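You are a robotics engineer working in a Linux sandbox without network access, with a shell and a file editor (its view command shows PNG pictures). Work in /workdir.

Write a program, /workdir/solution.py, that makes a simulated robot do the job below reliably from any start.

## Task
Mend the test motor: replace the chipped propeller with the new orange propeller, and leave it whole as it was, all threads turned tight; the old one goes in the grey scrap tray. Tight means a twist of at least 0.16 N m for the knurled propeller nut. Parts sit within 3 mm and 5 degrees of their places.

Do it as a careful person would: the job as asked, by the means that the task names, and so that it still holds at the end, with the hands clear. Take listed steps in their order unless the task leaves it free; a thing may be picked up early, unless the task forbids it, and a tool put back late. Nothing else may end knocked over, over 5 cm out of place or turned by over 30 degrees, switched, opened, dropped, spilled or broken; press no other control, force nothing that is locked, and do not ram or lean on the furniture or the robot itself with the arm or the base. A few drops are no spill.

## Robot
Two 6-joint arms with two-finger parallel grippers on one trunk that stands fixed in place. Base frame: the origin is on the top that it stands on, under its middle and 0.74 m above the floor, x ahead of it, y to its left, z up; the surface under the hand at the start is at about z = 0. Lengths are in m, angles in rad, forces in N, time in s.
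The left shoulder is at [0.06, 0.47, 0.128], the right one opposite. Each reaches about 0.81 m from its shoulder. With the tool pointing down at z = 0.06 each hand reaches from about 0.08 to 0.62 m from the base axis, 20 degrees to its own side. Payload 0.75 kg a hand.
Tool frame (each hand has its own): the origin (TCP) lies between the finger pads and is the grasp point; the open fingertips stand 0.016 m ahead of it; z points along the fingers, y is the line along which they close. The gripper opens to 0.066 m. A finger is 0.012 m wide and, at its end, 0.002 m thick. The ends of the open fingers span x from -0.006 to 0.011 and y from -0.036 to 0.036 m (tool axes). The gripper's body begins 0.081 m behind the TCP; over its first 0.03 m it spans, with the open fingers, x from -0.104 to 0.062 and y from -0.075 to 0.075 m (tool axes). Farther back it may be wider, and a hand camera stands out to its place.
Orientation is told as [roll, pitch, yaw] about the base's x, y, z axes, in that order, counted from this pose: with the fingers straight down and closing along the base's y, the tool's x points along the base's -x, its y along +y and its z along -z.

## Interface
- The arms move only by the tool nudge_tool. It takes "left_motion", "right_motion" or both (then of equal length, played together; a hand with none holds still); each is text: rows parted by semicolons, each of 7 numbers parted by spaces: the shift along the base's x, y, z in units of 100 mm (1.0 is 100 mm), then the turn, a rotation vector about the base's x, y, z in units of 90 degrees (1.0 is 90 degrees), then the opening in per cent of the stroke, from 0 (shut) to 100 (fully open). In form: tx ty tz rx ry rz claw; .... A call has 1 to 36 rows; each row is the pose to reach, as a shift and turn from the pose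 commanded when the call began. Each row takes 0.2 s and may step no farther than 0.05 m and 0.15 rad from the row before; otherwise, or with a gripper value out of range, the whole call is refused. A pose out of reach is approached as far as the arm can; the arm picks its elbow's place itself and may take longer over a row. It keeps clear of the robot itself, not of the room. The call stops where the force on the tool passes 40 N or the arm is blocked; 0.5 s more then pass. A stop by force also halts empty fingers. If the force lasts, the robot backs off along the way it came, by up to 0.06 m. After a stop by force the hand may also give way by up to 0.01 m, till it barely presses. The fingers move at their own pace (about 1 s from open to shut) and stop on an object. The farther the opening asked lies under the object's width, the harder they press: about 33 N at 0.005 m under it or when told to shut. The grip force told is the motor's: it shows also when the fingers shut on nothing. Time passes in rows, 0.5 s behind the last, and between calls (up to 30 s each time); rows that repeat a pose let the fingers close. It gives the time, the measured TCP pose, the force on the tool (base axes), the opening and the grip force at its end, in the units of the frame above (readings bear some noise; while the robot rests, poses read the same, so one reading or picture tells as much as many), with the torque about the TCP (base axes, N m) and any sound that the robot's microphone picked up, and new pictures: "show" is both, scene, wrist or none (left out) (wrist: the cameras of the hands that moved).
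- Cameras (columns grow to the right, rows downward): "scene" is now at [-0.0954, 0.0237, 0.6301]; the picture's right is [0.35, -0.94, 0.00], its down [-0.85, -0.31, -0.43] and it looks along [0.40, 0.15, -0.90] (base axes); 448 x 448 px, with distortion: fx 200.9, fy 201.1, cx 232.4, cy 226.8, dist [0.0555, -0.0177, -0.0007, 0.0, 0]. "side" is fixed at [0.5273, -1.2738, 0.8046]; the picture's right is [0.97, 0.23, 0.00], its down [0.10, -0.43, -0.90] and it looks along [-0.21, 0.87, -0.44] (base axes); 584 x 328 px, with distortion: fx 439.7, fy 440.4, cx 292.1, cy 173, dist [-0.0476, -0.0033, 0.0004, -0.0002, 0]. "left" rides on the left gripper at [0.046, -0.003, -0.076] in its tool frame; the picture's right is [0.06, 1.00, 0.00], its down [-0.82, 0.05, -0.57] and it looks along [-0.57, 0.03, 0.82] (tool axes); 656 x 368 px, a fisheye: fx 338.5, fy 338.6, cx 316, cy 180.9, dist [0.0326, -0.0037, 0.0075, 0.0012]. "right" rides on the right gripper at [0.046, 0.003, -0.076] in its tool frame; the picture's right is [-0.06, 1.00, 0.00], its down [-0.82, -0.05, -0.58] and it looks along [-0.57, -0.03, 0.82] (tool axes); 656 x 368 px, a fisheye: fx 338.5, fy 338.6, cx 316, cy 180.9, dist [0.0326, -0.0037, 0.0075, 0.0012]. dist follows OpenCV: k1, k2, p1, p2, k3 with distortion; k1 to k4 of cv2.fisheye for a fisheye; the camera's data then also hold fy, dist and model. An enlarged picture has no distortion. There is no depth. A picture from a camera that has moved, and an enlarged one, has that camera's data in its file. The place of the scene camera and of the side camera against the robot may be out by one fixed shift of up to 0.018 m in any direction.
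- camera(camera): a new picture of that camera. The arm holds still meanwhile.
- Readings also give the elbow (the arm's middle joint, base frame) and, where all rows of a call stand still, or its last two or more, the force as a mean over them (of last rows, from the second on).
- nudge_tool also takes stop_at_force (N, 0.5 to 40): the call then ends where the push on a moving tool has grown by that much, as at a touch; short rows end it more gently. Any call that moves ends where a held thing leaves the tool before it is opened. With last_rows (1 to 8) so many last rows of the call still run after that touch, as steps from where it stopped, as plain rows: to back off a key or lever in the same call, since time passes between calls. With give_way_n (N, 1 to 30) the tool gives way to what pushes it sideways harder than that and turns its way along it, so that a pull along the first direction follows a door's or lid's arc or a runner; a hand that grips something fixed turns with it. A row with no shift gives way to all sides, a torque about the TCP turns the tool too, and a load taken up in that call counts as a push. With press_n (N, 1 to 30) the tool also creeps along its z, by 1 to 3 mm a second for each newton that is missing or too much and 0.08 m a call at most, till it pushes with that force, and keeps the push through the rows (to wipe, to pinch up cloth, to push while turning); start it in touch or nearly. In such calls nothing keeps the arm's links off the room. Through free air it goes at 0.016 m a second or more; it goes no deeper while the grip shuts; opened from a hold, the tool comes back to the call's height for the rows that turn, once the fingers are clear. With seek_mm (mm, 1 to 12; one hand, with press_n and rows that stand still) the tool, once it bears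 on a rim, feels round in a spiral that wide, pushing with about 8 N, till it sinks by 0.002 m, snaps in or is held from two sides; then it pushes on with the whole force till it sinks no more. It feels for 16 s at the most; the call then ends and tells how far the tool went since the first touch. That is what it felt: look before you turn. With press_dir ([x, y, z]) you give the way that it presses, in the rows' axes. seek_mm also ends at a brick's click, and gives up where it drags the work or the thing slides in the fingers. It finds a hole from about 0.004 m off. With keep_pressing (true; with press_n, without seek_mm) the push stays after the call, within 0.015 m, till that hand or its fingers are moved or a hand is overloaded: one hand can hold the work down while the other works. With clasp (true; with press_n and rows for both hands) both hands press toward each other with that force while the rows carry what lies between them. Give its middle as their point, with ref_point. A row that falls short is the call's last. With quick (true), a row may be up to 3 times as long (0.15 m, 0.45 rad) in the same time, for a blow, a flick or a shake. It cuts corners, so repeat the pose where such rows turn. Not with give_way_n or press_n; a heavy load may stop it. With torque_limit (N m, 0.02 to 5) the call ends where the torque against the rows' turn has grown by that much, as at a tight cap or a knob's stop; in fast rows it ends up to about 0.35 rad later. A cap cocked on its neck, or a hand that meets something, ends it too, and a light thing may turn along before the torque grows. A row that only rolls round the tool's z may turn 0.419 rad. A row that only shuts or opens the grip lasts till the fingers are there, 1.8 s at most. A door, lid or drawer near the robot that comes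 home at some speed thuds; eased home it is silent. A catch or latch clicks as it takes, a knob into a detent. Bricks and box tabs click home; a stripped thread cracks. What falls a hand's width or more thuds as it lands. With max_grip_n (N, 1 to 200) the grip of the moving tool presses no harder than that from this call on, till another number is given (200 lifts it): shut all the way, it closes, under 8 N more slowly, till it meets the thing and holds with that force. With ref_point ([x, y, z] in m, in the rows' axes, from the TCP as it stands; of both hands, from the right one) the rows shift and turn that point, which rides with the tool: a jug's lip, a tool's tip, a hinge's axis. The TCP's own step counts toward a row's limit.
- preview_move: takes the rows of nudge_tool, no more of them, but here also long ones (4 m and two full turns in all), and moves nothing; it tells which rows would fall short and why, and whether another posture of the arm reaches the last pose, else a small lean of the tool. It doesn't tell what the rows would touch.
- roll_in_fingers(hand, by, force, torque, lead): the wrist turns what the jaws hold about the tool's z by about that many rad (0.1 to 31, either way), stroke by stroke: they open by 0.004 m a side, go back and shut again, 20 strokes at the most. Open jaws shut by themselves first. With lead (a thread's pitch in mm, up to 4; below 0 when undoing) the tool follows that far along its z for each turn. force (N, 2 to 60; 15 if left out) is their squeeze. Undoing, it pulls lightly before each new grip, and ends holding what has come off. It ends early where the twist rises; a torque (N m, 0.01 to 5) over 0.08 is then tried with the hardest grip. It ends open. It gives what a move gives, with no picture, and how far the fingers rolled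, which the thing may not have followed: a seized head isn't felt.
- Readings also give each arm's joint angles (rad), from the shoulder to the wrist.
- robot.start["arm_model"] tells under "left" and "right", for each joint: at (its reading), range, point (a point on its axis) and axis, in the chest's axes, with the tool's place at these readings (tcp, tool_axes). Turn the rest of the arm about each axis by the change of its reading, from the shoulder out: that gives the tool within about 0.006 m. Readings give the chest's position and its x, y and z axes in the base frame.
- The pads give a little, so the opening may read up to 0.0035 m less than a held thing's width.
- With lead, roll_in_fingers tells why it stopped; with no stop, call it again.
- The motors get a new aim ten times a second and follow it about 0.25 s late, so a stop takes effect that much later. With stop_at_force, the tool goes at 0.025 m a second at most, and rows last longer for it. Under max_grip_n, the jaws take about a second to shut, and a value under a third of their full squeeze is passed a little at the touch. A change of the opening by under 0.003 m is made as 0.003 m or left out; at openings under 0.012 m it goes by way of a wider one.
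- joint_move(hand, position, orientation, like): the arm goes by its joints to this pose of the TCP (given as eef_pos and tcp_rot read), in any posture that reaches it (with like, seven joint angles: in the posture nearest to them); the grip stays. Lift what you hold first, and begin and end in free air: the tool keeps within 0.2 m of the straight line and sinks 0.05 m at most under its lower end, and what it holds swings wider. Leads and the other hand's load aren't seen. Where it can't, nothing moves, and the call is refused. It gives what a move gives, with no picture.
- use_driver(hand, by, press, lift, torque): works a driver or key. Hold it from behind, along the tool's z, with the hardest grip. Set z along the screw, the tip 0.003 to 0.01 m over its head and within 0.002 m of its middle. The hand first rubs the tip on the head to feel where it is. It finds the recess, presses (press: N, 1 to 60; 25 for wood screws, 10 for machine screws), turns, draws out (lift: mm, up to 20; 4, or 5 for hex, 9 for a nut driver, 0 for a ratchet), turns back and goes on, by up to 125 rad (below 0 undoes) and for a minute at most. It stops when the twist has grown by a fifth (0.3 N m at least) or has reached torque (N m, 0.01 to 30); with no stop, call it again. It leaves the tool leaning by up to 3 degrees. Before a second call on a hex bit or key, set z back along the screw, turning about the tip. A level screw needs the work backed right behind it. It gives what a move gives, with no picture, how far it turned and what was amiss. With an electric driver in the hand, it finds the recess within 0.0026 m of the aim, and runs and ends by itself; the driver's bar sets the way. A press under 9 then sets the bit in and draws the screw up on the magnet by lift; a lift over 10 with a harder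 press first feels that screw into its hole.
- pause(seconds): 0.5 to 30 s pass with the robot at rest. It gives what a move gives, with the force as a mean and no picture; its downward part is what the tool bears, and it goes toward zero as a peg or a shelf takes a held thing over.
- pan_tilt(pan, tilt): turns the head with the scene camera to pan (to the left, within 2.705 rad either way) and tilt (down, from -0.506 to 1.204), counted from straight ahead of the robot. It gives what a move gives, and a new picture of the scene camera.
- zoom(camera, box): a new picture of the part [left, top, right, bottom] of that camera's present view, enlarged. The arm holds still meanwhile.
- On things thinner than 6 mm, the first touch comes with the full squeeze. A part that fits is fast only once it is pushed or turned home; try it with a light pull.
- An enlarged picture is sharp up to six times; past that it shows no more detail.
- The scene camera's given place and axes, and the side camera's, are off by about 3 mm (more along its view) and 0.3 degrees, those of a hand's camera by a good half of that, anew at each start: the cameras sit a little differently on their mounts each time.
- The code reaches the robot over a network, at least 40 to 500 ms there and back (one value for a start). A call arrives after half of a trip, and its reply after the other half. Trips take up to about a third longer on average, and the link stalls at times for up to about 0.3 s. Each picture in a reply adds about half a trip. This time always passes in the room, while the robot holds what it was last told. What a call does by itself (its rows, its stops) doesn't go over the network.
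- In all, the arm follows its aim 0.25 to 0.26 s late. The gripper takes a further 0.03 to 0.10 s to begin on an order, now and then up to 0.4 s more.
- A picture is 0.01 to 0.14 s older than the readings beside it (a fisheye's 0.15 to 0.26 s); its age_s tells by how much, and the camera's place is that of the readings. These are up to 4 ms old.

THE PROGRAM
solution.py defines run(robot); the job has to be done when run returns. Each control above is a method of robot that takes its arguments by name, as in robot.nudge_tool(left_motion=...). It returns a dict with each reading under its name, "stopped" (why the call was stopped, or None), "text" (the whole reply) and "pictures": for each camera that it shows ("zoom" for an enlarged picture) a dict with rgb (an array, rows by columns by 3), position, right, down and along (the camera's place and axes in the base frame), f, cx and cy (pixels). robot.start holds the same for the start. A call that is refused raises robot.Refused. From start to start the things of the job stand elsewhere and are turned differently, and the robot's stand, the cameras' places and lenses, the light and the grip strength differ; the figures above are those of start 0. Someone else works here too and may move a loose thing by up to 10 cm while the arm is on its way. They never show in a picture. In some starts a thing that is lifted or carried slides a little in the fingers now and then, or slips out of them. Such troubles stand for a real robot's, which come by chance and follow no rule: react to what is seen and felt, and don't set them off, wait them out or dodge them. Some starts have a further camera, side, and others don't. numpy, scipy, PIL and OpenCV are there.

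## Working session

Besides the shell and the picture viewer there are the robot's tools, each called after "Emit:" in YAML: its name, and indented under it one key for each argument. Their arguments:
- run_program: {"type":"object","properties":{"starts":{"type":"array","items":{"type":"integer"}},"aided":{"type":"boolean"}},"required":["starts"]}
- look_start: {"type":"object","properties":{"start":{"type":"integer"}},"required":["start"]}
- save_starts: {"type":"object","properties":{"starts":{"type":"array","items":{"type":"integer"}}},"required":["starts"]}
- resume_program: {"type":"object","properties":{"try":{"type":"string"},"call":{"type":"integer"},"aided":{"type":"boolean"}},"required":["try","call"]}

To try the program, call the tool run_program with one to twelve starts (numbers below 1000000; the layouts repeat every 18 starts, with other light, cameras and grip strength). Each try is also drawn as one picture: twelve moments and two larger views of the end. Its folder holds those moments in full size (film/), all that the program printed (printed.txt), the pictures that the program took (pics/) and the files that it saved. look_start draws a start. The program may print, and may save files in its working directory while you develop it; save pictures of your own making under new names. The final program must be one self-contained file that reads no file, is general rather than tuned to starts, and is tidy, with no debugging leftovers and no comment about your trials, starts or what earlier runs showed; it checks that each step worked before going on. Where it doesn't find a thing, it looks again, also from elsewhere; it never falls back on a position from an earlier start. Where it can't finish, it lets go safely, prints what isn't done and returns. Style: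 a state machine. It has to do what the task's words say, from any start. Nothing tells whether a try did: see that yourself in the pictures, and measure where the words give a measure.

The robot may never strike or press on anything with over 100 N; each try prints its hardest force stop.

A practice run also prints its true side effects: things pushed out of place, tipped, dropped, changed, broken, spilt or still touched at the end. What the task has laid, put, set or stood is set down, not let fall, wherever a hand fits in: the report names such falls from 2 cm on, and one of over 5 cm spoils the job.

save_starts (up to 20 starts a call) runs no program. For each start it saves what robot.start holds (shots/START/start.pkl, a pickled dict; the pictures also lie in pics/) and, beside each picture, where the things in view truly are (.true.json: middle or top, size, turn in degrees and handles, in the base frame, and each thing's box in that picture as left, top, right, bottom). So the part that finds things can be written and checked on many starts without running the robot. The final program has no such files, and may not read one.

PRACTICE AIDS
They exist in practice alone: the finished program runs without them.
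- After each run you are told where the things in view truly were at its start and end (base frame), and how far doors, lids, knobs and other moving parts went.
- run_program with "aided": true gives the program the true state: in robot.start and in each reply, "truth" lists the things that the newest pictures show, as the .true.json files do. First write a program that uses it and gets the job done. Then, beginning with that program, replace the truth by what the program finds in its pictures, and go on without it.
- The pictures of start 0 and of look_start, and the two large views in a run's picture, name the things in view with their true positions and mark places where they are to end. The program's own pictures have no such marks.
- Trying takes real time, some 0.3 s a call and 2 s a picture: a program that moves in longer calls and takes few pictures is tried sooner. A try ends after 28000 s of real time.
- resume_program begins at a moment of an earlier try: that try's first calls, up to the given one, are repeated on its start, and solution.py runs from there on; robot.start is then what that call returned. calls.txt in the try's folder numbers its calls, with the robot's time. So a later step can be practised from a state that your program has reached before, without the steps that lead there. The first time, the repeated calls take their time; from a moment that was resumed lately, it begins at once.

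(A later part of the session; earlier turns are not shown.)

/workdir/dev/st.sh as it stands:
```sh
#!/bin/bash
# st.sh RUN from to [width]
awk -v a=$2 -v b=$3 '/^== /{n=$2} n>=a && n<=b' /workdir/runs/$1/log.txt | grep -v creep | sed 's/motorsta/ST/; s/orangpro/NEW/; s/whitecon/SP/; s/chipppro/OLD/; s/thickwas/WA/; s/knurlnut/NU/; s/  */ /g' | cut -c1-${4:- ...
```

```bash
cd /workdir; dev/st.sh 045_start123 5 12
```

```text
== 5 t=210.0 TAKE_OFF nut [ST [382. 98. 61.] -67 0] [NEW [330. 285. 6.] 151 0] [SP [274. 218. 24.] 164 0] [OLD [379. 107. 83.] -67 0] [NU [382. 98. 112.] 41 0] [WA [382. 98. 93.] -67 0]
 grip 211.4 48.0 47.6 tcp [400.1 93.4 125. ] F [ 0.5 -1.4 0.6]
 settle 227.7 [ 0. 1.5 -1.4]
 look 229.1 True [17. -5.2 1.4] [-1.2 0.1 4.3] tcp [398.1 94.7 150.1]
 tip [399. 93.8] d [-0.1 0.2] 0.97
 blades 112.8 0.5
 settle 231.4 [ 1.1 -0.1 0.6]
 slide 234.5 True [-0.5 0.1 -0.5] z 127.6 F [-3. 3.2 0.5]
 settle 237.7 [ 0.4 -0. -0.1]
 grip 239.3 0.0 24.6 tcp [398.7 97.4 125.4] F [ 2.1 -2. 0.8]
 slide 244.5 True [ 1.6 0.5 -0.2] z 148.6 F [ 1. -0.5 -5.9]
== 6 t=244.5 SET_ASIDE nut [ST [382. 98. 61.] -67 0] [NEW [330. 285. 6.] 151 0] [SP [274. 218. 24.] 164 0] [OLD [379. 107. 83.] -67 0] [NU [379. 98. 135.] 41 0] [WA [382. 98. 93.] -67 0]
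 DROP at 0.18336480050474285
 SOUND 247.7 heard: thud {'heard': 'thud'}
 grip 247.7 30.0 29.7 tcp [396.1 96.1 181.3] F [ 2. -2.2 2.6]
 grip 253.9 0.0 0.0 tcp [396. 96. 181.2] F [-2.7 3.9 -1.7]
 approach [472. 299. 0.] [206.3 0.3]
 look 267.4 True [16.5 -4.3 1.3] [-1. -0.4 4.5] tcp [467.4 299.3 95.6]
 look 271.0 True [16.5 -4.1 1.7] [-0.9 -0.5 4.6] tcp [468.9 298.5 45.3]
!! SET_ASIDE (nut): it is no longer in the fingers
 grip 273.5 40.0 40.0 tcp [469. 298.5 44.8] F [ 2.8 -1.5 0. ]
== 7 t=276.3 SEARCH nut [ST [382. 98. 61.] -67 0] [NEW [330. 285. 6.] 151 0] [SP [274. 218. 24.] 164 0] [OLD [379. 107. 83.] -67 0] [NU [274. 70. 7.] -164 180] [WA [382. 98. 93.] -67 0]
 find nut [357.3 162.4 14. ] d [ 5.3 -17.6 -0. ] 0.19
 find nut [347.9 250.3 14. ] d [-4.1 30.3 0. ] 0.19
 find nut [347.9 279.6 14. ] d [-4.1 19.6 -0. ] 0.96
 recog nut 0.96 tint 0.62 0.61
 find nut [347.9 279.6 14. ] d [ -4. -20.4 -0. ] 0.96
 recog nut 0.96 tint 0.61 0.62
 find nut [347.6 346.4 14. ] d [-4.4 6.3 -0. ] 0.19
 find nut [373.2 369.7 14. ] d [ 21.3 -10.3 0. ] 0.11
 find nut [404.3 181.7 14. ] d [12.3 1.6 -0. ] 0.23
 find nut [418.6 209.9 14. ] d [ 26.6 -10.2 0. ] 0.25
 find nut [365.7 264.8 14. ] d [-26.2 4.8 -0. ] 0.22
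 find nut [396.4 277.7 14. ] d [ 4.5 -22.3 -0. ] 0.18
 find nut [386.7 346.3 14. ] d [-5.3 6.3 -0. ] 0.18
 find nut [378.6 369.8 14. ] d [-13.3 -10.3 0. ] 0.11
 find nut [394.3 399.6 14. ] d [ 2.4 -20.4 0. ] 0.05
 find nut [435.6 209.2 14. ] d [ 3.7 29.2 0. ] 0.26
 find nut [435.6 209.2 14. ] d [ 3.7 -10.9 -0. ] 0.25
 find nut [435.4 250.4 14. ] d [ 3.5 -9.7 -0. ] 0.23
 find nut [445.5 281.4 14. ] d [ 13.6 -18.6 0. ] 0.13
 find nut [435.4 346.4 14. ] d [ 3.5 6.3 -0. ] 0.18
 find nut [426.1 369.7 14. ] d [ -5.9 -10.4 -0. ] 0.11
 find nut [445.1 414.6 14. ] d [13.2 -5.4 0. ] 0.04
 find nut [445.5 191.7 14. ] d [-26.4 11.6 -0. ] 0.2
 find nut [445.6 209.6 14. ] d [-26.4 -10.5 0. ] 0.18
 find nut [476.5 250.3 14. ] d [ 4.6 -9.7 0. ] 0.15
 find nut [484.5 281.4 14. ] d [ 12.5 -18.6 -0. ] 0.13
 find nut [484.1 346.3 14. ] d [12.2 6.2 -0. ] 0.19
 find nut [479.3 369.6 14. ] d [ 7.4 -10.4 0. ] 0.12
 find nut [472.5 394.2 14. ] d [ 0.6 -25.8 0. ] 0.05
 find nut [506.4 201.3 14. ] d [-5.5 21.3 0. ] 0.16
 find nut [534.4 237.1 14. ] d [22.5 17.1 0. ] 0.22
 find nut [530.9 252.8 14. ] d [19. -7.3 -0. ] 0.23
 find nut [528.4 282.2 14. ] d [ 16.5 -17.8 0. ] 0.2
 find nut [533.2 346.3 14. ] d [21.2 6.2 -0. ] 0.19
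 find nut [519. 369.6 14. ] d [ 7. -10.4 0. ] 0.11
 find nut [520.3 439.2 14. ] d [ 8.4 19.2 0. ] 0.05
 find nut [545.5 198. 14. ] d [-6.4 17.9 -0. ] 0.23
 find nut [558.4 243.8 14. ] d [ 6.5 23.7 0. ] 0.37
 find nut [558.4 243.8 14. ] d [ 6.5 -16.3 0. ] 0.37
 find nut [528.5 282.2 14. ] d [-23.5 -17.8 0. ] 0.2
 find nut [543.4 346.2 14. ] d [-8.6 6.1 0. ] 0.24
 find nut [548.5 353.7 14. ] d [ -3.4 -26.3 0. ] 0.17
 find nut [541.7 403.2 14. ] d [-10.2 -16.8 0. ] 0.05
 find nut [589.8 170. 14. ] d [ -2.1 -10. 0. ] 0.22
 find nut [576. 243.3 14. ] d [-15.9 23.3 0. ] 0.26
 find nut [576. 243.4 14. ] d [-16. -16.6 0. ] 0.28
 find nut [575.7 297.1 14. ] d [-16.3 -3. -0. ] 0.2
 find nut [598.3 321.6 14. ] d [ 6.4 -18.5 -0. ] 0.1
 find nut [564.9 389.6 14. ] d [-27. 9.6 0. ] 0.05
 find nut [565.5 433.2 14. ] d [-26.4 13.2 0. ] 0.05
 likely []
 look 291.8 True [16.2 -3.9 1.5] [-1.1 -0.6 4.2] tcp [503. 323.5 218.9]
 find nut [375.8 165. 14. ] d [ 23.9 -15. 0. ] 0.22
 find nut [372.1 221. 14. ] d [20.1 1. 0. ] 0.14
 find nut [348.9 280.8 14. ] d [-3. 20.7 -0. ] 0.95
 recog nut 0.62 tint 0.75 0.81
 find nut [348.9 280.7 14. ] d [ -3.1 -19.3 -0. ] 0.95
 recog nut 0.62 tint 0.75 0.81
 find nut [357.8 360.9 14. ] d [ 5.8 20.8 0. ] 0.16
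 find nut [358. 360.8 14. ] d [ 6. -19.3 0. ] 0.16
 find nut [340.4 403.1 14. ] d [-11.5 -16.9 0. ] 0.12
 find nut [375.8 165. 14. ] d [-16.1 -15.1 0. ] 0.22
 find nut [420. 220.9 14. ] d [28. 0.8 0. ] 0.16
 find nut [364.7 260.4 14. ] d [-27.2 0.4 -0. ] 0.22
 find nut [372.6 287.4 14. ] d [-19.3 -12.6 -0. ] 0.23
 find nut [401.1 355.2 14. ] d [ 9.2 15.1 -0. ] 0.19
 find nut [401.2 355.1 14. ] d [ 9.2 -25. -0. ] 0.2
 find nut [395.5 412.8 14. ] d [ 3.6 -7.2 0. ] 0.04
 find nut [432.2 170.8 14. ] d [ 0.2 -9.2 0. ] 0.26
 find nut [441.3 236.5 14. ] d [ 9.4 16.4 -0. ] 0.18
 find nut [441. 236.7 14. ] d [ 9. -23.3 0. ] 0.18
 find nut [411.9 308.1 14. ] d [-20.1 8.1 0. ] 0.17
 find nut [404. 327.8 14. ] d [-27.9 -12.2 -0. ] 0.18
 find nut [448.7 355.4 14. ] d [ 16.7 -24.7 0. ] 0.13
 find nut [409.7 409.2 14. ] d [-22.2 -10.8 0. ] 0.03
 find nut [457.9 162.2 14. ] d [-14. -17.9 0. ] 0.21
 find nut [485.9 206.4 14. ] d [ 14. -13.7 0. ] 0.18
 find nut [448.7 260.4 14. ] d [-23.2 0.4 0. ] 0.18
 find nut [488.6 297.5 14. ] d [16.6 -2.6 0. ] 0.15
 find nut [496.3 344.7 14. ] d [24.4 4.7 0. ] 0.15
 find nut [459.3 352.9 14. ] d [-12.6 -27.2 0. ] 0.13
 find nut [517.8 201.9 14. ] d [ 5.9 21.9 -0. ] 0.21
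 find nut [517.9 201.8 14. ] d [ 6. -18.2 -0. ] 0.21
 find nut [534.5 241.4 14. ] d [ 22.6 -18.6 0. ] 0.22
 find nut [533.6 289.4 14. ] d [ 21.6 -10.7 0. ] 0.2
 find nut [506.8 316. 14. ] d [ -5.1 -24.1 -0. ] 0.15
 find nut [542.1 207.4 14. ] d [-9.8 27.3 0. ] 0.19
 find nut [552.7 218.8 14. ] d [ 0.8 -1.3 0. ] 0.31
 find nut [534.6 241.4 14. ] d [-17.4 -18.6 0. ] 0.21
 find nut [610.7 158.4 14. ] d [ 18.7 -21.6 -0. ] 0.25
 find nut [569.2 207.9 14. ] d [-22.7 -12.1 0. ] 0.2
 likely []
 look 299.3 True [16.9 -5.8 1.4] [-1. -0.2 4.2] tcp [435.8 313.3 221.1]
 find nut [382.2 151.5 14. ] d [ -9.7 -28.6 0. ] 0.19
 find nut [412.8 219.3 14. ] d [20.8 -0.7 0. ] 0.17
 find nut [431.6 172.4 14. ] d [-0.4 -7.6 -0. ] 0.2
 find nut [435. 235.7 14. ] d [ 3.1 15.6 -0. ] 0.18
 find nut [434.6 234.2 14. ] d [ 2.7 -25.8 -0. ] 0.18
 find nut [434.5 296.3 14. ] d [ 2.5 -3.7 0. ] 0.15
 find nut [442.1 343.5 14. ] d [10.1 3.5 0. ] 0.14
 find nut [452.4 163.2 14. ] d [-19.5 -16.8 0. ] 0.19
 find nut [480.9 224.9 14. ] d [ 8.9 4.8 -0. ] 0.19
 find nut [452.5 247.9 14. ] d [-19.5 -12.2 0. ] 0.16
 find nut [489.6 296.1 14. ] d [17.7 -3.9 -0. ] 0.12
 find nut [489.6 351.6 14. ] d [17.7 11.5 -0. ] 0.15
 find nut [460.4 354. 14. ] d [-11.6 -26. -0. ] 0.14
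 find nut [471.9 426. 14. ] d [0. 6. 0.] 0.04
 find nut [539. 167.1 14. ] d [ 27. -12.9 0. ] 0.17
 find nut [534.7 226.9 14. ] d [22.7 6.8 0. ] 0.26
 find nut [532.5 243.8 14. ] d [ 20.6 -16.3 0. ] 0.29
 find nut [537.5 305.8 14. ] d [25.5 5.8 -0. ] 0.22
 find nut [500.7 353.9 14. ] d [-11.3 13.8 0. ] 0.16
 find nut [500.6 351.7 14. ] d [-11.3 -28.4 -0. ] 0.15
 find nut [524.5 432. 14. ] d [12.6 12. 0. ] 0.04
 find nut [556.9 209.6 14. ] d [ 5. 29.5 -0. ] 0.25
 find nut [575.9 225.7 14. ] d [23.9 5.7 -0. ] 0.27
 find nut [532.6 243.8 14. ] d [-19.4 -16.3 -0. ] 0.28
 find nut [537.4 305.8 14. ] d [-14.5 5.7 -0. ] 0.22
 find nut [538.8 361.7 14. ] d [-13.1 21.7 0. ] 0.19
 find nut [538.8 361.7 14. ] d [-13.2 -18.4 -0. ] 0.18
 find nut [581.6 420.4 14. ] d [29.7 0.3 -0. ] 0.15
 find nut [580. 156.9 14. ] d [-12. -23.2 0. ] 0.15
 find nut [575.7 225.9 14. ] d [-16.2 5.9 -0. ] 0.26
 find nut [577.3 233.5 14. ] d [-14.6 -26.5 -0. ] 0.23
 find nut [576.2 275.3 14. ] d [-15.8 -24.7 -0. ] 0.16
 find nut [599.4 356.8 14. ] d [ 7.4 16.8 0. ] 0.21
 find nut [599.2 357.3 14. ] d [ 7.3 -22.7 0. ] 0.21
 find nut [583. 420.4 14. ] d [-8.9 0.3 -0. ] 0.18
 likely []
 look 306.9 True [17.5 -5.3 0.7] [-1.1 -0.2 4.1] tcp [477.8 259.9 218.7]
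 find nut [369.8 242.9 14. ] d [17.9 22.9 0. ] 0.17
 find nut [348.7 279.4 14. ] d [-3.3 19.4 -0. ] 0.97
 recog nut 0.63 tint 0.73 0.78
 find nut [348.7 279.4 14. ] d [ -3.3 -20.6 -0. ] 0.97
 recog nut 0.63 tint 0.73 0.78
 find nut [348.2 365. 14. ] d [-3.8 25. 0. ] 0.14
 find nut [360.3 373.5 14. ] d [ 8.4 -6.6 0. ] 0.2
 find nut [335.7 420.4 14. ] d [-16.3 0.4 -0. ] 0.14
 find nut [398.8 226.4 14. ] d [6.9 6.3 0. ] 0.16
 find nut [394.8 255.2 14. ] d [ 2.8 -4.8 -0. ] 0.18
 find nut [370. 301.7 14. ] d [-22. 1.6 0. ] 0.18
 find nut [382.3 330.6 14. ] d [-9.6 -9.4 0. ] 0.16
 find nut [361.2 371.4 14. ] d [-30.7 -8.7 0. ] 0.16
 find nut [372. 398.9 14. ] d [-19.9 -21.2 0. ] 0.1
 find nut [446.5 253.5 14. ] d [14.5 -6.5 0. ] 0.16
 find nut [409.6 309.5 14. ] d [-22.4 9.4 0. ] 0.15
 find nut [438.7 348.9 14. ] d [6.8 8.8 0. ] 0.15
 find nut [440. 368.9 14. ] d [ 8.1 -11.1 0. ] 0.11
 find nut [407.3 403.8 14. ] d [-24.6 -16.2 0. ] 0.04
 find nut [446.4 253.6 14. ] d [-25.5 -6.5 -0. ] 0.16
 find nut [464.7 290.9 14. ] d [-7.2 -9.2 0. ] 0.14
 find nut [457.2 346.1 14. ] d [-14.7 6.1 -0. ] 0.14
 find nut [488.1 368.8 14. ] d [ 16.1 -11.2 0. ] 0.1
 find nut [483.3 393.6 14. ] d [ 11.4 -26.4 0. ] 0.04
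 find nut [537.1 261.7 14. ] d [25.1 1.6 0. ] 0.22
 find nut [532. 292.6 14. ] d [20. -7.4 -0. ] 0.16
 find nut [505.3 345.9 14. ] d [-6.6 5.8 0. ] 0.19
 find nut [505.3 368.9 14. ] d [ -6.7 -11.1 0. ] 0.19
 find nut [532.5 403.9 14. ] d [ 20.6 -16.1 0. ] 0.15
 find nut [537. 261.6 14. ] d [-15. 1.5 0. ] 0.22
 find nut [549. 290.3 14. ] d [-3. -9.7 0. ] 0.17
 find nut [572.2 338.9 14. ] d [20.2 -1.1 0. ] 0.17
 find nut [572.7 363.5 14. ] d [ 20.7 -16.6 -0. ] 0.16
 find nut [532.5 403.9 14. ] d [-19.4 -16.2 0. ] 0.15
 find nut [565.3 250.9 14. ] d [-26.6 -9.2 0. ] 0.16
 find nut [564.8 288.6 14. ] d [-27.1 -11.5 0. ] 0.12
 find nut [572.1 339. 14. ] d [-19.8 -1.1 0. ] 0.17
 find nut [573.8 363.5 14. ] d [-18.2 -16.5 0. ] 0.16
 find nut [581.7 401.4 14. ] d [-10.2 -18.6 0. ] 0.11
 likely []
 find nut [589.2 170.9 14. ] d [17.3 -9.2 -0. ] 0.18
 find nut [558.5 243.9 14. ] d [-13.5 23.9 0. ] 0.34
 find nut [558.5 243.9 14. ] d [-13.4 -16.1 0. ] 0.34
 find nut [575.7 296.8 14. ] d [ 3.8 -3.3 -0. ] 0.21
 find nut [543.6 346.2 14. ] d [-28.4 6.1 0. ] 0.22
 find nut [546.8 369.6 14. ] d [-25.2 -10.4 0. ] 0.08
 find nut [564.8 412.8 14. ] d [-7.1 -7.2 -0. ] 0.06
 find nut [590.3 170.9 14. ] d [-21.7 -9.1 0. ] 0.18
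 find nut [602.3 248.9 14. ] d [-9.6 28.8 0. ] 0.22
 find nut [624.4 257. 14. ] d [12.5 -3. -0. ] 0.29
 find nut [591. 292.9 14. ] d [-20.9 -7.1 -0. ] 0.17
 find nut [641.7 343.4 14. ] d [29.7 3.3 0. ] 0.11
 find nut [625.1 368.6 14. ] d [ 13.2 -11.4 0. ] 0.05
 find nut [625.7 393.6 14. ] d [ 13.8 -26.4 0. ] 0.04
 find nut [667.1 153.7 14. ] d [ 15.1 -26.3 0. ] 0.13
 find nut [681.9 226.1 14. ] d [29.9 6. 0. ] 0.11
 find nut [624.5 257. 14. ] d [-27.5 -3. -0. ] 0.28
 find nut [643.7 326.6 14. ] d [-8.2 26.6 -0. ] 0.09
 find nut [671.9 353.1 14. ] d [20. 13.1 0. ] 0.11
 find nut [672.8 381.5 14. ] d [20.8 1.5 0. ] 0.05
 find nut [650.2 390.9 14. ] d [ -1.8 -29.1 -0. ] 0.05
 find nut [697.7 205.3 14. ] d [ 5.7 25.2 0. ] 0.18
 find nut [708.6 239.3 14. ] d [16.7 19.3 0. ] 0.27
 find nut [701.5 259. 14. ] d [ 9.6 -1.1 -0. ] 0.29
 find nut [703.1 328. 14. ] d [11.1 27.9 0. ] 0.28
 find nut [702.4 333.1 14. ] d [10.4 -6.9 -0. ] 0.3
 find nut [701.6 362.7 14. ] d [ 9.7 -17.3 -0. ] 0.12
 find nut [705.6 435.5 14. ] d [13.6 15.4 0. ] 0.05
 find nut [757. 173.6 14. ] d [25. -6.4 -0. ] 0.15
 find nut [708.6 239.4 14. ] d [-23.3 19.4 0. ] 0.24
 find nut [701.6 259.1 14. ] d [-30.3 -1. -0. ] 0.29
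 find nut [734.9 281.2 14. ] d [ 3. -18.9 0. ] 0.13
 find nut [702.1 333.1 14. ] d [-29.8 -6.9 -0. ] 0.3
 find nut [741.6 375.4 14. ] d [ 9.7 -4.7 0. ] 0.2
 find nut [741.2 410.1 14. ] d [ 9.3 -10. 0. ] 0.11
 find nut [780.9 163.5 14. ] d [ 8.9 -16.5 0. ] 0.22
 find nut [801.2 227.4 14. ] d [29.2 7.4 0. ] 0.21
 find nut [777.8 276.3 14. ] d [ 5.9 16.3 0. ] 0.13
 find nut [784.2 291.3 14. ] d [12.3 -8.8 0. ] 0.21
 find nut [744.3 341.2 14. ] d [-27.6 1.1 -0. ] 0.14
 find nut [760.8 381.7 14. ] d [-11.2 1.7 0. ] 0.15
 find nut [756.8 394.6 14. ] d [-15.2 -25.4 0. ] 0.09
 find nut [825.7 176.3 14. ] d [13.8 -3.7 0. ] 0.27
 find nut [821.3 193.5 14. ] d [ 9.4 -26.6 0. ] 0.25
 find nut [836.7 265. 14. ] d [24.8 4.9 0. ] 0.22
 find nut [837.2 305.2 14. ] d [25.2 5.2 -0. ] 0.25
 find nut [828.5 328.5 14. ] d [ 16.5 -11.5 0. ] 0.22
 find nut [815.3 357.1 14. ] d [ 3.3 -23. -0. ] 0.21
 find nut [803.4 395.2 14. ] d [ -8.5 -24.8 0. ] 0.08
 likely []
 find nut [445.3 346.1 14. ] d [-16.6 -24.5 -0. ] 0.18
 find nut [442.7 398. 14. ] d [-19.2 -12.6 0. ] 0.05
 find nut [464.9 427.2 14. ] d [ 3. -23.4 0. ] 0.04
 find nut [467.3 509.2 14. ] d [ 5.4 18.6 0. ] 0.05
 find nut [470.1 558.7 14. ] d [ 8.1 28.2 0. ] 0.07
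 find nut [459.9 587.2 14. ] d [-2.1 16.6 -0. ] 0.13
 find nut [460. 587.3 14. ] d [ -2. -23.3 -0. ] 0.13
 find nut [483.9 346. 14. ] d [-18. -24.6 -0. ] 0.18
 find nut [518.1 400.4 14. ] d [ 16.2 -10.2 0. ] 0.05
 find nut [519.3 430.8 14. ] d [ 17.4 -19.8 0. ] 0.04
 find nut [513.9 506.2 14. ] d [12. 15.6 0. ] 0.05
 find nut [515.1 530. 14. ] d [13.2 -0.6 0. ] 0.06
 find nut [515.7 586.9 14. ] d [13.8 16.3 -0. ] 0.13
 find nut [515.5 587.2 14. ] d [ 13.6 -23.4 -0. ] 0.13
 find nut [543.3 345.9 14. ] d [ 1.4 -24.6 0. ] 0.22
 find nut [542.5 432.8 14. ] d [ 0.6 22.2 0. ] 0.06
 find nut [542.5 433.9 14. ] d [ 0.6 -16.6 0. ] 0.06
 find nut [537.9 488.6 14. ] d [-4. -1.9 -0. ] 0.06
 find nut [551.1 550.8 14. ] d [ 9.1 20.2 -0. ] 0.06
 find nut [538. 571.4 14. ] d [-3.9 0.8 0. ] 0.12
 find nut [546. 587. 14.] d [ 4. -23.6 -0. ] 0.12
 find nut [564. 351.4 14. ] d [-17.9 -19.1 0. ] 0.08
 find nut [565.1 413.6 14. ] d [-16.8 3. 0. ] 0.05
 find nut [565.1 442.8 14. ] d [-16.8 -7.8 0. ] 0.06
 find nut [594.5 502.6 14. ] d [12.6 12. 0. ] 0.03
 find nut [574.1 559.4 14. ] d [-7.8 28.8 0. ] 0.07
 find nut [603.4 563.8 14. ] d [21.5 -6.8 0. ] 0.12
 find nut [596.9 587.2 14. ] d [ 14.9 -23.4 0. ] 0.1
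 find nut [633.8 340.8 14. ] d [ 11.9 -29.8 -0. ] 0.05
 find nut [633.9 406.4 14. ] d [12. -4.2 0. ] 0.05
 find nut [651.1 450.8 14. ] d [29.2 0.3 -0. ] 0.06
 find nut [635.7 479.2 14. ] d [ 13.8 -11.4 0. ] 0.05
 find nut [617. 554.2 14. ] d [-5. 23.6 0. ] 0.07
 find nut [626. 571.4 14. ] d [4. 0.9 0. ] 0.13
 find nut [633. 587.2 14. ] d [ 11.1 -23.4 0. ] 0.12
 find nut [672.2 352.9 14. ] d [ 10.2 -17.6 0. ] 0.13
 find nut [673.7 423.3 14. ] d [11.8 12.7 -0. ] 0.06
 find nut [673.8 423.4 14. ] d [ 11.9 -27.1 -0. ] 0.06
 find nut [676.3 496. 14. ] d [14.4 5.4 0. ] 0.05
 find nut [679.3 548.8 14. ] d [17.3 18.2 0. ] 0.06
 find nut [650.3 586.9 14. ] d [-11.6 16.4 -0. ] 0.13
 find nut [650.3 586.9 14. ] d [-11.7 -23.7 -0. ] 0.13
 find nut [677.1 354.5 14. ] d [-24.8 -16.1 0. ] 0.12
 find nut [726.5 410.9 14. ] d [24.6 0.3 0. ] 0.08
 find nut [729.1 450.9 14. ] d [27.2 0.3 0. ] 0.09
 find nut [728.7 498. 14. ] d [26.7 7.5 -0. ] 0.08
 find nut [731.3 532.7 14. ] d [29.4 2.1 0. ] 0.09
 find nut [730. 567.6 14. ] d [28. -3. 0.] 0.14
 find nut [685.6 586.5 14. ] d [-16.3 -24.1 -0. ] 0.1
 likely []
 find nut [232. 348. 14.] d [ -9.9 -22.6 -0. ] 0.24
 find nut [237.7 390.8 14. ] d [ -4.2 -19.8 0. ] 0.06
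 find nut [222.1 438.6 14. ] d [-19.8 -12. 0. ] 0.06
 find nut [223.9 475. 14. ] d [-18. -15.6 0. ] 0.05
 find nut [225.1 542. 14. ] d [-16.8 11.4 0. ] 0.06
 find nut [250.8 587.3 14. ] d [ 8.8 16.8 0. ] 0.14
 find nut [288.9 348.2 14. ] d [ 7. -22.4 0. ] 0.21
 find nut [307.7 413. 14. ] d [25.8 2.4 0. ] 0.04
 find nut [302.3 466.8 14. ] d [20.4 16.2 0. ] 0.04
 find nut [303.5 494.2 14. ] d [21.6 3.6 0. ] 0.04
 find nut [274.7 539.6 14. ] d [-7.2 9. 0. ] 0.07
 find nut [297.6 571.9 14. ] d [15.6 1.3 0. ] 0.13
 find nut [337.8 346.3 14. ] d [ 15.8 -24.2 -0. ] 0.2
 find nut [324.3 395.6 14. ] d [ 2.4 -15. 0. ] 0.06
 find nut [324.9 435.6 14. ] d [ 3. -15. 0.] 0.05
 find nut [326.1 508. 14. ] d [ 4.2 17.4 0. ] 0.06
 find nut [326.1 507.8 14. ] d [ 4.2 -22.8 0. ] 0.06
 find nut [315.7 570.2 14. ] d [-6.3 -0.4 0. ] 0.13
 find nut [310.2 587.6 14. ] d [-11.7 -23. -0. ] 0.12
 find nut [347.4 346.4 14. ] d [-14.5 -24.2 -0. ] 0.19
 find nut [379.9 407. 14. ] d [18. -3.6 0. ] 0.05
 find nut [382.9 465.6 14. ] d [21. 15. 0.] 0.06
 find nut [333.7 489.4 14. ] d [-28.2 -1.2 0. ] 0.05
 find nut [380.5 531.8 14. ] d [18.6 1.2 0. ] 0.06
 find nut [383.7 571.6 14. ] d [21.8 1. 0. ] 0.12
 find nut [355.9 587.4 14. ] d [ -6. -23.1 -0. ] 0.12
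 find nut [386.6 346.3 14. ] d [-15.4 -24.3 -0. ] 0.18
 find nut [379.7 407. 14. ] d [-22.2 -3.6 0. ] 0.05
 find nut [383.3 466.2 14. ] d [-18.6 15.6 0. ] 0.06
 find nut [383.3 467.2 14. ] d [-18.6 -23.4 0. ] 0.06
 find nut [398.3 560. 14. ] d [-3.6 29.4 0. ] 0.07
 find nut [383.8 571.9 14. ] d [-18.2 1.3 0. ] 0.13
 find nut [388.8 586.7 14. ] d [-13.1 -23.9 -0. ] 0.11
 find nut [423.9 347.3 14. ] d [-18. -23.3 -0. ] 0.12
 find nut [428.1 392. 14. ] d [-13.8 -18.6 0. ] 0.04
 find nut [465.3 456. 14. ] d [23.4 5.4 0. ] 0.04
 find nut [428.7 512.8 14. ] d [-13.2 22.2 0. ] 0.04
 find nut [468.3 531.2 14. ] d [26.4 0.6 0. ] 0.05
 find nut [470.1 571.7 14. ] d [28.2 1.1 0. ] 0.14
 find nut [458. 587.1 14. ] d [ 16.1 -23.4 0. ] 0.11
 find nut [454.9 370. 14. ] d [-27. -0.6 0. ] 0.06
 find nut [488.5 434.6 14. ] d [ 6.6 24. 0. ] 0.05
 find nut [487.9 434.4 14. ] d [ 6. -16.2 0. ] 0.05
 find nut [481.9 503.2 14. ] d [-0. 12.6 0. ] 0.04
 find nut [468.7 530.6 14. ] d [-13.2 0. 0. ] 0.05
 find nut [469.8 571.7 14. ] d [-12.1 1.2 0. ] 0.14
 find nut [470.2 587.3 14. ] d [-11.7 -23.3 0. ] 0.12
 likely []
 find nut [142.7 182.4 14. ] d [10.8 2.4 0. ] 0.04
 find nut [142.7 203.2 14. ] d [ 10.8 -16.8 0. ] 0.04
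 find nut [159.5 266. 14. ] d [27.6 6. 0. ] 0.04
 find nut [104.9 287.4 14. ] d [-27. -12.6 0. ] 0.04
 find nut [116.6 365.4 14. ] d [-15.4 25.4 -0. ] 0.13
 find nut [109.4 365.4 14. ] d [-22.5 -14.7 -0. ] 0.17
 find nut [142.5 182.4 14. ] d [-29.4 2.4 0. ] 0.04
 find nut [158.1 239.2 14. ] d [-13.8 19.2 0. ] 0.04
 find nut [158.1 239. 14. ] d [-13.8 -21. 0. ] 0.04
 find nut [167.1 322.2 14. ] d [-4.8 22.2 0. ] 0.04
 find nut [146.7 354.4 14. ] d [-25.2 14.4 0. ] 0.05
 find nut [148.8 371.3 14. ] d [-23.1 -8.7 0. ] 0.11
 find nut [231.9 201.3 14. ] d [20. 21.2 0. ] 0.24
 find nut [231.9 201.3 14. ] d [ 20. -18.8 0. ] 0.24
 find nut [232.1 250.2 14. ] d [20.2 -9.8 0. ] 0.22
 find nut [231.9 299.1 14. ] d [19.9 -1. 0. ] 0.21
 find nut [231.9 347.6 14. ] d [19.9 7.6 -0. ] 0.24
 find nut [224.6 353.8 14. ] d [ 12.7 -26.2 -0. ] 0.14
 find nut [191.5 417. 14. ] d [-20.4 -3. 0. ] 0.06
 find nut [232.1 201.3 14. ] d [-19.9 21.2 0. ] 0.23
 find nut [231.9 201.3 14. ] d [-20. -18.8 0. ] 0.24
 find nut [232.1 250.2 14. ] d [-19.9 -9.8 0. ] 0.22
 find nut [256.3 325.1 14. ] d [ 4.4 25.1 -0. ] 0.22
 find nut [231.8 347.9 14. ] d [-20.1 7.8 0. ] 0.24
 find nut [236.4 369.6 14. ] d [-15.5 -10.5 0. ] 0.12
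 find nut [228.5 420.6 14. ] d [-23.4 0.6 0. ] 0.05
 find nut [290.5 204.3 14. ] d [-1.5 24.3 0. ] 0.23
 find nut [315.5 222.8 14. ] d [23.5 2.8 0. ] 0.26
 find nut [318.3 269.9 14. ] d [26.3 9.8 0. ] 0.19
 find nut [283.7 324.9 14. ] d [-8.2 24.9 -0. ] 0.28
 find nut [283.9 324.9 14. ] d [ -8. -15.2 -0. ] 0.28
 find nut [275. 369.6 14. ] d [-16.9 -10.4 0. ] 0.11
 find nut [308.1 437.4 14. ] d [16.2 17.4 0. ] 0.04
 find nut [327.8 209.2 14. ] d [-4.1 29.2 0. ] 0.16
 find nut [315.5 222.8 14. ] d [-16.5 2.8 0. ] 0.26
 find nut [347.7 279.4 14. ] d [15.7 19.4 -0. ] 0.96
 recog nut 0.62 tint 0.63 0.63
 find nut [347.8 279.5 14. ] d [ 15.8 -20.6 -0. ] 0.96
 recog nut 0.62 tint 0.63 0.63
 find nut [347.5 346.2 14. ] d [15.6 6.2 -0. ] 0.18
 find nut [323.7 369.6 14. ] d [ -8.2 -10.5 0. ] 0.11
 find nut [324.1 399.6 14. ] d [ -7.8 -20.4 0. ] 0.06
 find nut [355.4 240.7 14. ] d [-16.5 20.7 -0. ] 0.19
 find nut [347.9 279.3 14. ] d [-24.1 19.2 -0. ] 0.85
 recog nut 0.55 tint 0.62 0.65
 find nut [347.8 279.6 14. ] d [-24.2 -20.5 -0. ] 0.69
 find nut [396.2 346.2 14. ] d [24.3 6.2 -0. ] 0.19
 find nut [371.3 369.6 14. ] d [ -0.6 -10.5 0. ] 0.11
 find nut [394.1 401.4 14. ] d [ 22.2 -18.6 0. ] 0.06
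 likely []
 find nut [232.1 15.5 14. ] d [-9.9 26. 0. ] 0.18
 find nut [232. 44.9 14. ] d [-10. 15.4 0. ] 0.24
 find nut [232. 44.9 14. ] d [-10. -24.6 0. ] 0.24
 find nut [232. 103.5 14. ] d [-10. -6. 0.] 0.23
 find nut [231.9 152.4 14. ] d [-10. 2.9 0. ] 0.24
 find nut [232. 191.5 14. ] d [-9.9 2. 0. ] 0.23
 find nut [298.6 -4. 14. ] d [16.6 6.5 0. ] 0.15
 find nut [286.8 59.4 14. ] d [ 4.9 29.9 -0. ] 0.23
 find nut [292.4 65.6 14. ] d [10.4 -3.9 0. ] 0.97
 recog nut 0.97 tint 0.79 0.37
 find nut [298.8 111.8 14. ] d [16.8 2.3 0. ] 0.17
 find nut [298.7 134.4 14. ] d [ 16.7 -15.1 0. ] 0.15
 find nut [292.1 203.7 14. ] d [10.1 14.2 0. ] 0.22
 find nut [307.8 221.9 14. ] d [25.8 -7.7 -0. ] 0.24
 find nut [321.8 -41.2 14. ] d [ -0.1 -30.7 0. ] 0.16
 find nut [306.4 44.9 14. ] d [-15.6 15.4 0. ] 0.17
 find nut [292.4 65.6 14. ] d [-29.6 -3.9 0. ] 0.97
 recog nut 0.97 tint 0.79 0.37
 find nut [319.9 125.3 14. ] d [-2. 15.8 0. ] 0.26
 find nut [319.9 125.3 14. ] d [ -2. -24.3 0. ] 0.26
 find nut [299.4 209.2 14. ] d [-22.5 19.7 -0. ] 0.19
 find nut [315.6 223. 14. ] d [-6.3 -6.5 0. ] 0.25
 find nut [358.7 13.6 14. ] d [-3.2 24. 0. ] 0.18
 find nut [377.8 7.6 26. ] d [ 15.8 -21.9 -0. ] 0.18
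 find nut [381.4 77. 26. ] d [19.4 7.5 0. ] 0.26
 find nut [379.2 101.8 26. ] d [17.3 -7.7 -0. ] 0.28
 find nut [357.2 164. 14. ] d [-4.8 14.5 0. ] 0.19
 find nut [357.3 163.9 14. ] d [ -4.7 -25.6 0. ] 0.19
 find nut [353.4 256.2 14. ] d [-8.5 26.7 0. ] 0.24
 find nut [386.7 7.4 14. ] d [-15.3 17.9 -0. ] 0.18
 find nut [406.5 17.4 26. ] d [ 4.5 -12.2 0. ] 0.18
 find nut [381.3 77. 26. ] d [-20.6 7.5 0. ] 0.26
 find nut [429.3 110.1 26. ] d [27.4 0.6 -0. ] 0.35
 find nut [395.3 178.3 26. ] d [-6.7 28.8 0. ] 0.24
 find nut [418.5 210. 14. ] d [16.5 20.4 -0. ] 0.25
 find nut [418.7 210.1 14. ] d [ 16.7 -19.4 0. ] 0.25
 find nut [445.3 -12.2 14. ] d [ 3.4 -1.7 0. ] 0.15
 find nut [454.7 36.7 14. ] d [12.8 7.2 -0. ] 0.19
 find nut [459.1 79.8 26. ] d [17.1 10.3 -0. ] 0.21
 find nut [462.5 105. 26. ] d [20.5 -4.5 -0. ] 0.37
 find nut [454.7 132.3 26. ] d [ 12.8 -17.2 0. ] 0.26
 find nut [419.4 208.7 14. ] d [-22.5 19.2 -0. ] 0.24
 find nut [435.4 209.3 14. ] d [ -6.6 -20.3 0. ] 0.23
 find nut [494.3 8.8 14. ] d [12.3 19.3 0. ] 0.17
 find nut [490.3 24.4 14. ] d [ 8.4 -5.1 0. ] 0.21
 find nut [486.3 93.9 14. ] d [ 4.3 24.3 0. ] 0.28
 find nut [472.7 106.8 14. ] d [-9.2 -2.7 -0. ] 0.36
 find nut [494.8 124.9 14. ] d [ 12.9 -24.6 0. ] 0.3
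 find nut [505.8 201.3 14. ] d [23.9 11.8 0. ] 0.17
 find nut [503.5 250.2 14. ] d [21.5 20.7 -0. ] 0.2
 likely [array([292.4, 65.6, 0. ]), array([292.4, 65.6, 0. ])]
 grip 323.5 48.0 48.1 tcp [278.1 414.6 299.7] F [-1.4 -0.2 -0.6]
 approach [292.4 65.6 0. ] [194.8 0. ]
 look 333.7 True [16.2 -5. 1.7] [-1. 0.3 4.3] tcp [306. 69.5 149.8]
 find nut [290.8 65. 14. ] d [-1.5 -0.6 0. ] 0.96
 approach [290.8 65. 0. ] [194.8 0. ]
== 8 t=333.7 TAKE_OFF washer [ST [382. 98. 61.] -67 0] [NEW [330. 285. 6.] 151 0] [SP [274. 218. 24.] 164 0] [OLD [379. 107. 83.] -67 0] [NU [274. 70. 7.] -164 180] [WA [382. 98. 93.] -67 0]
```

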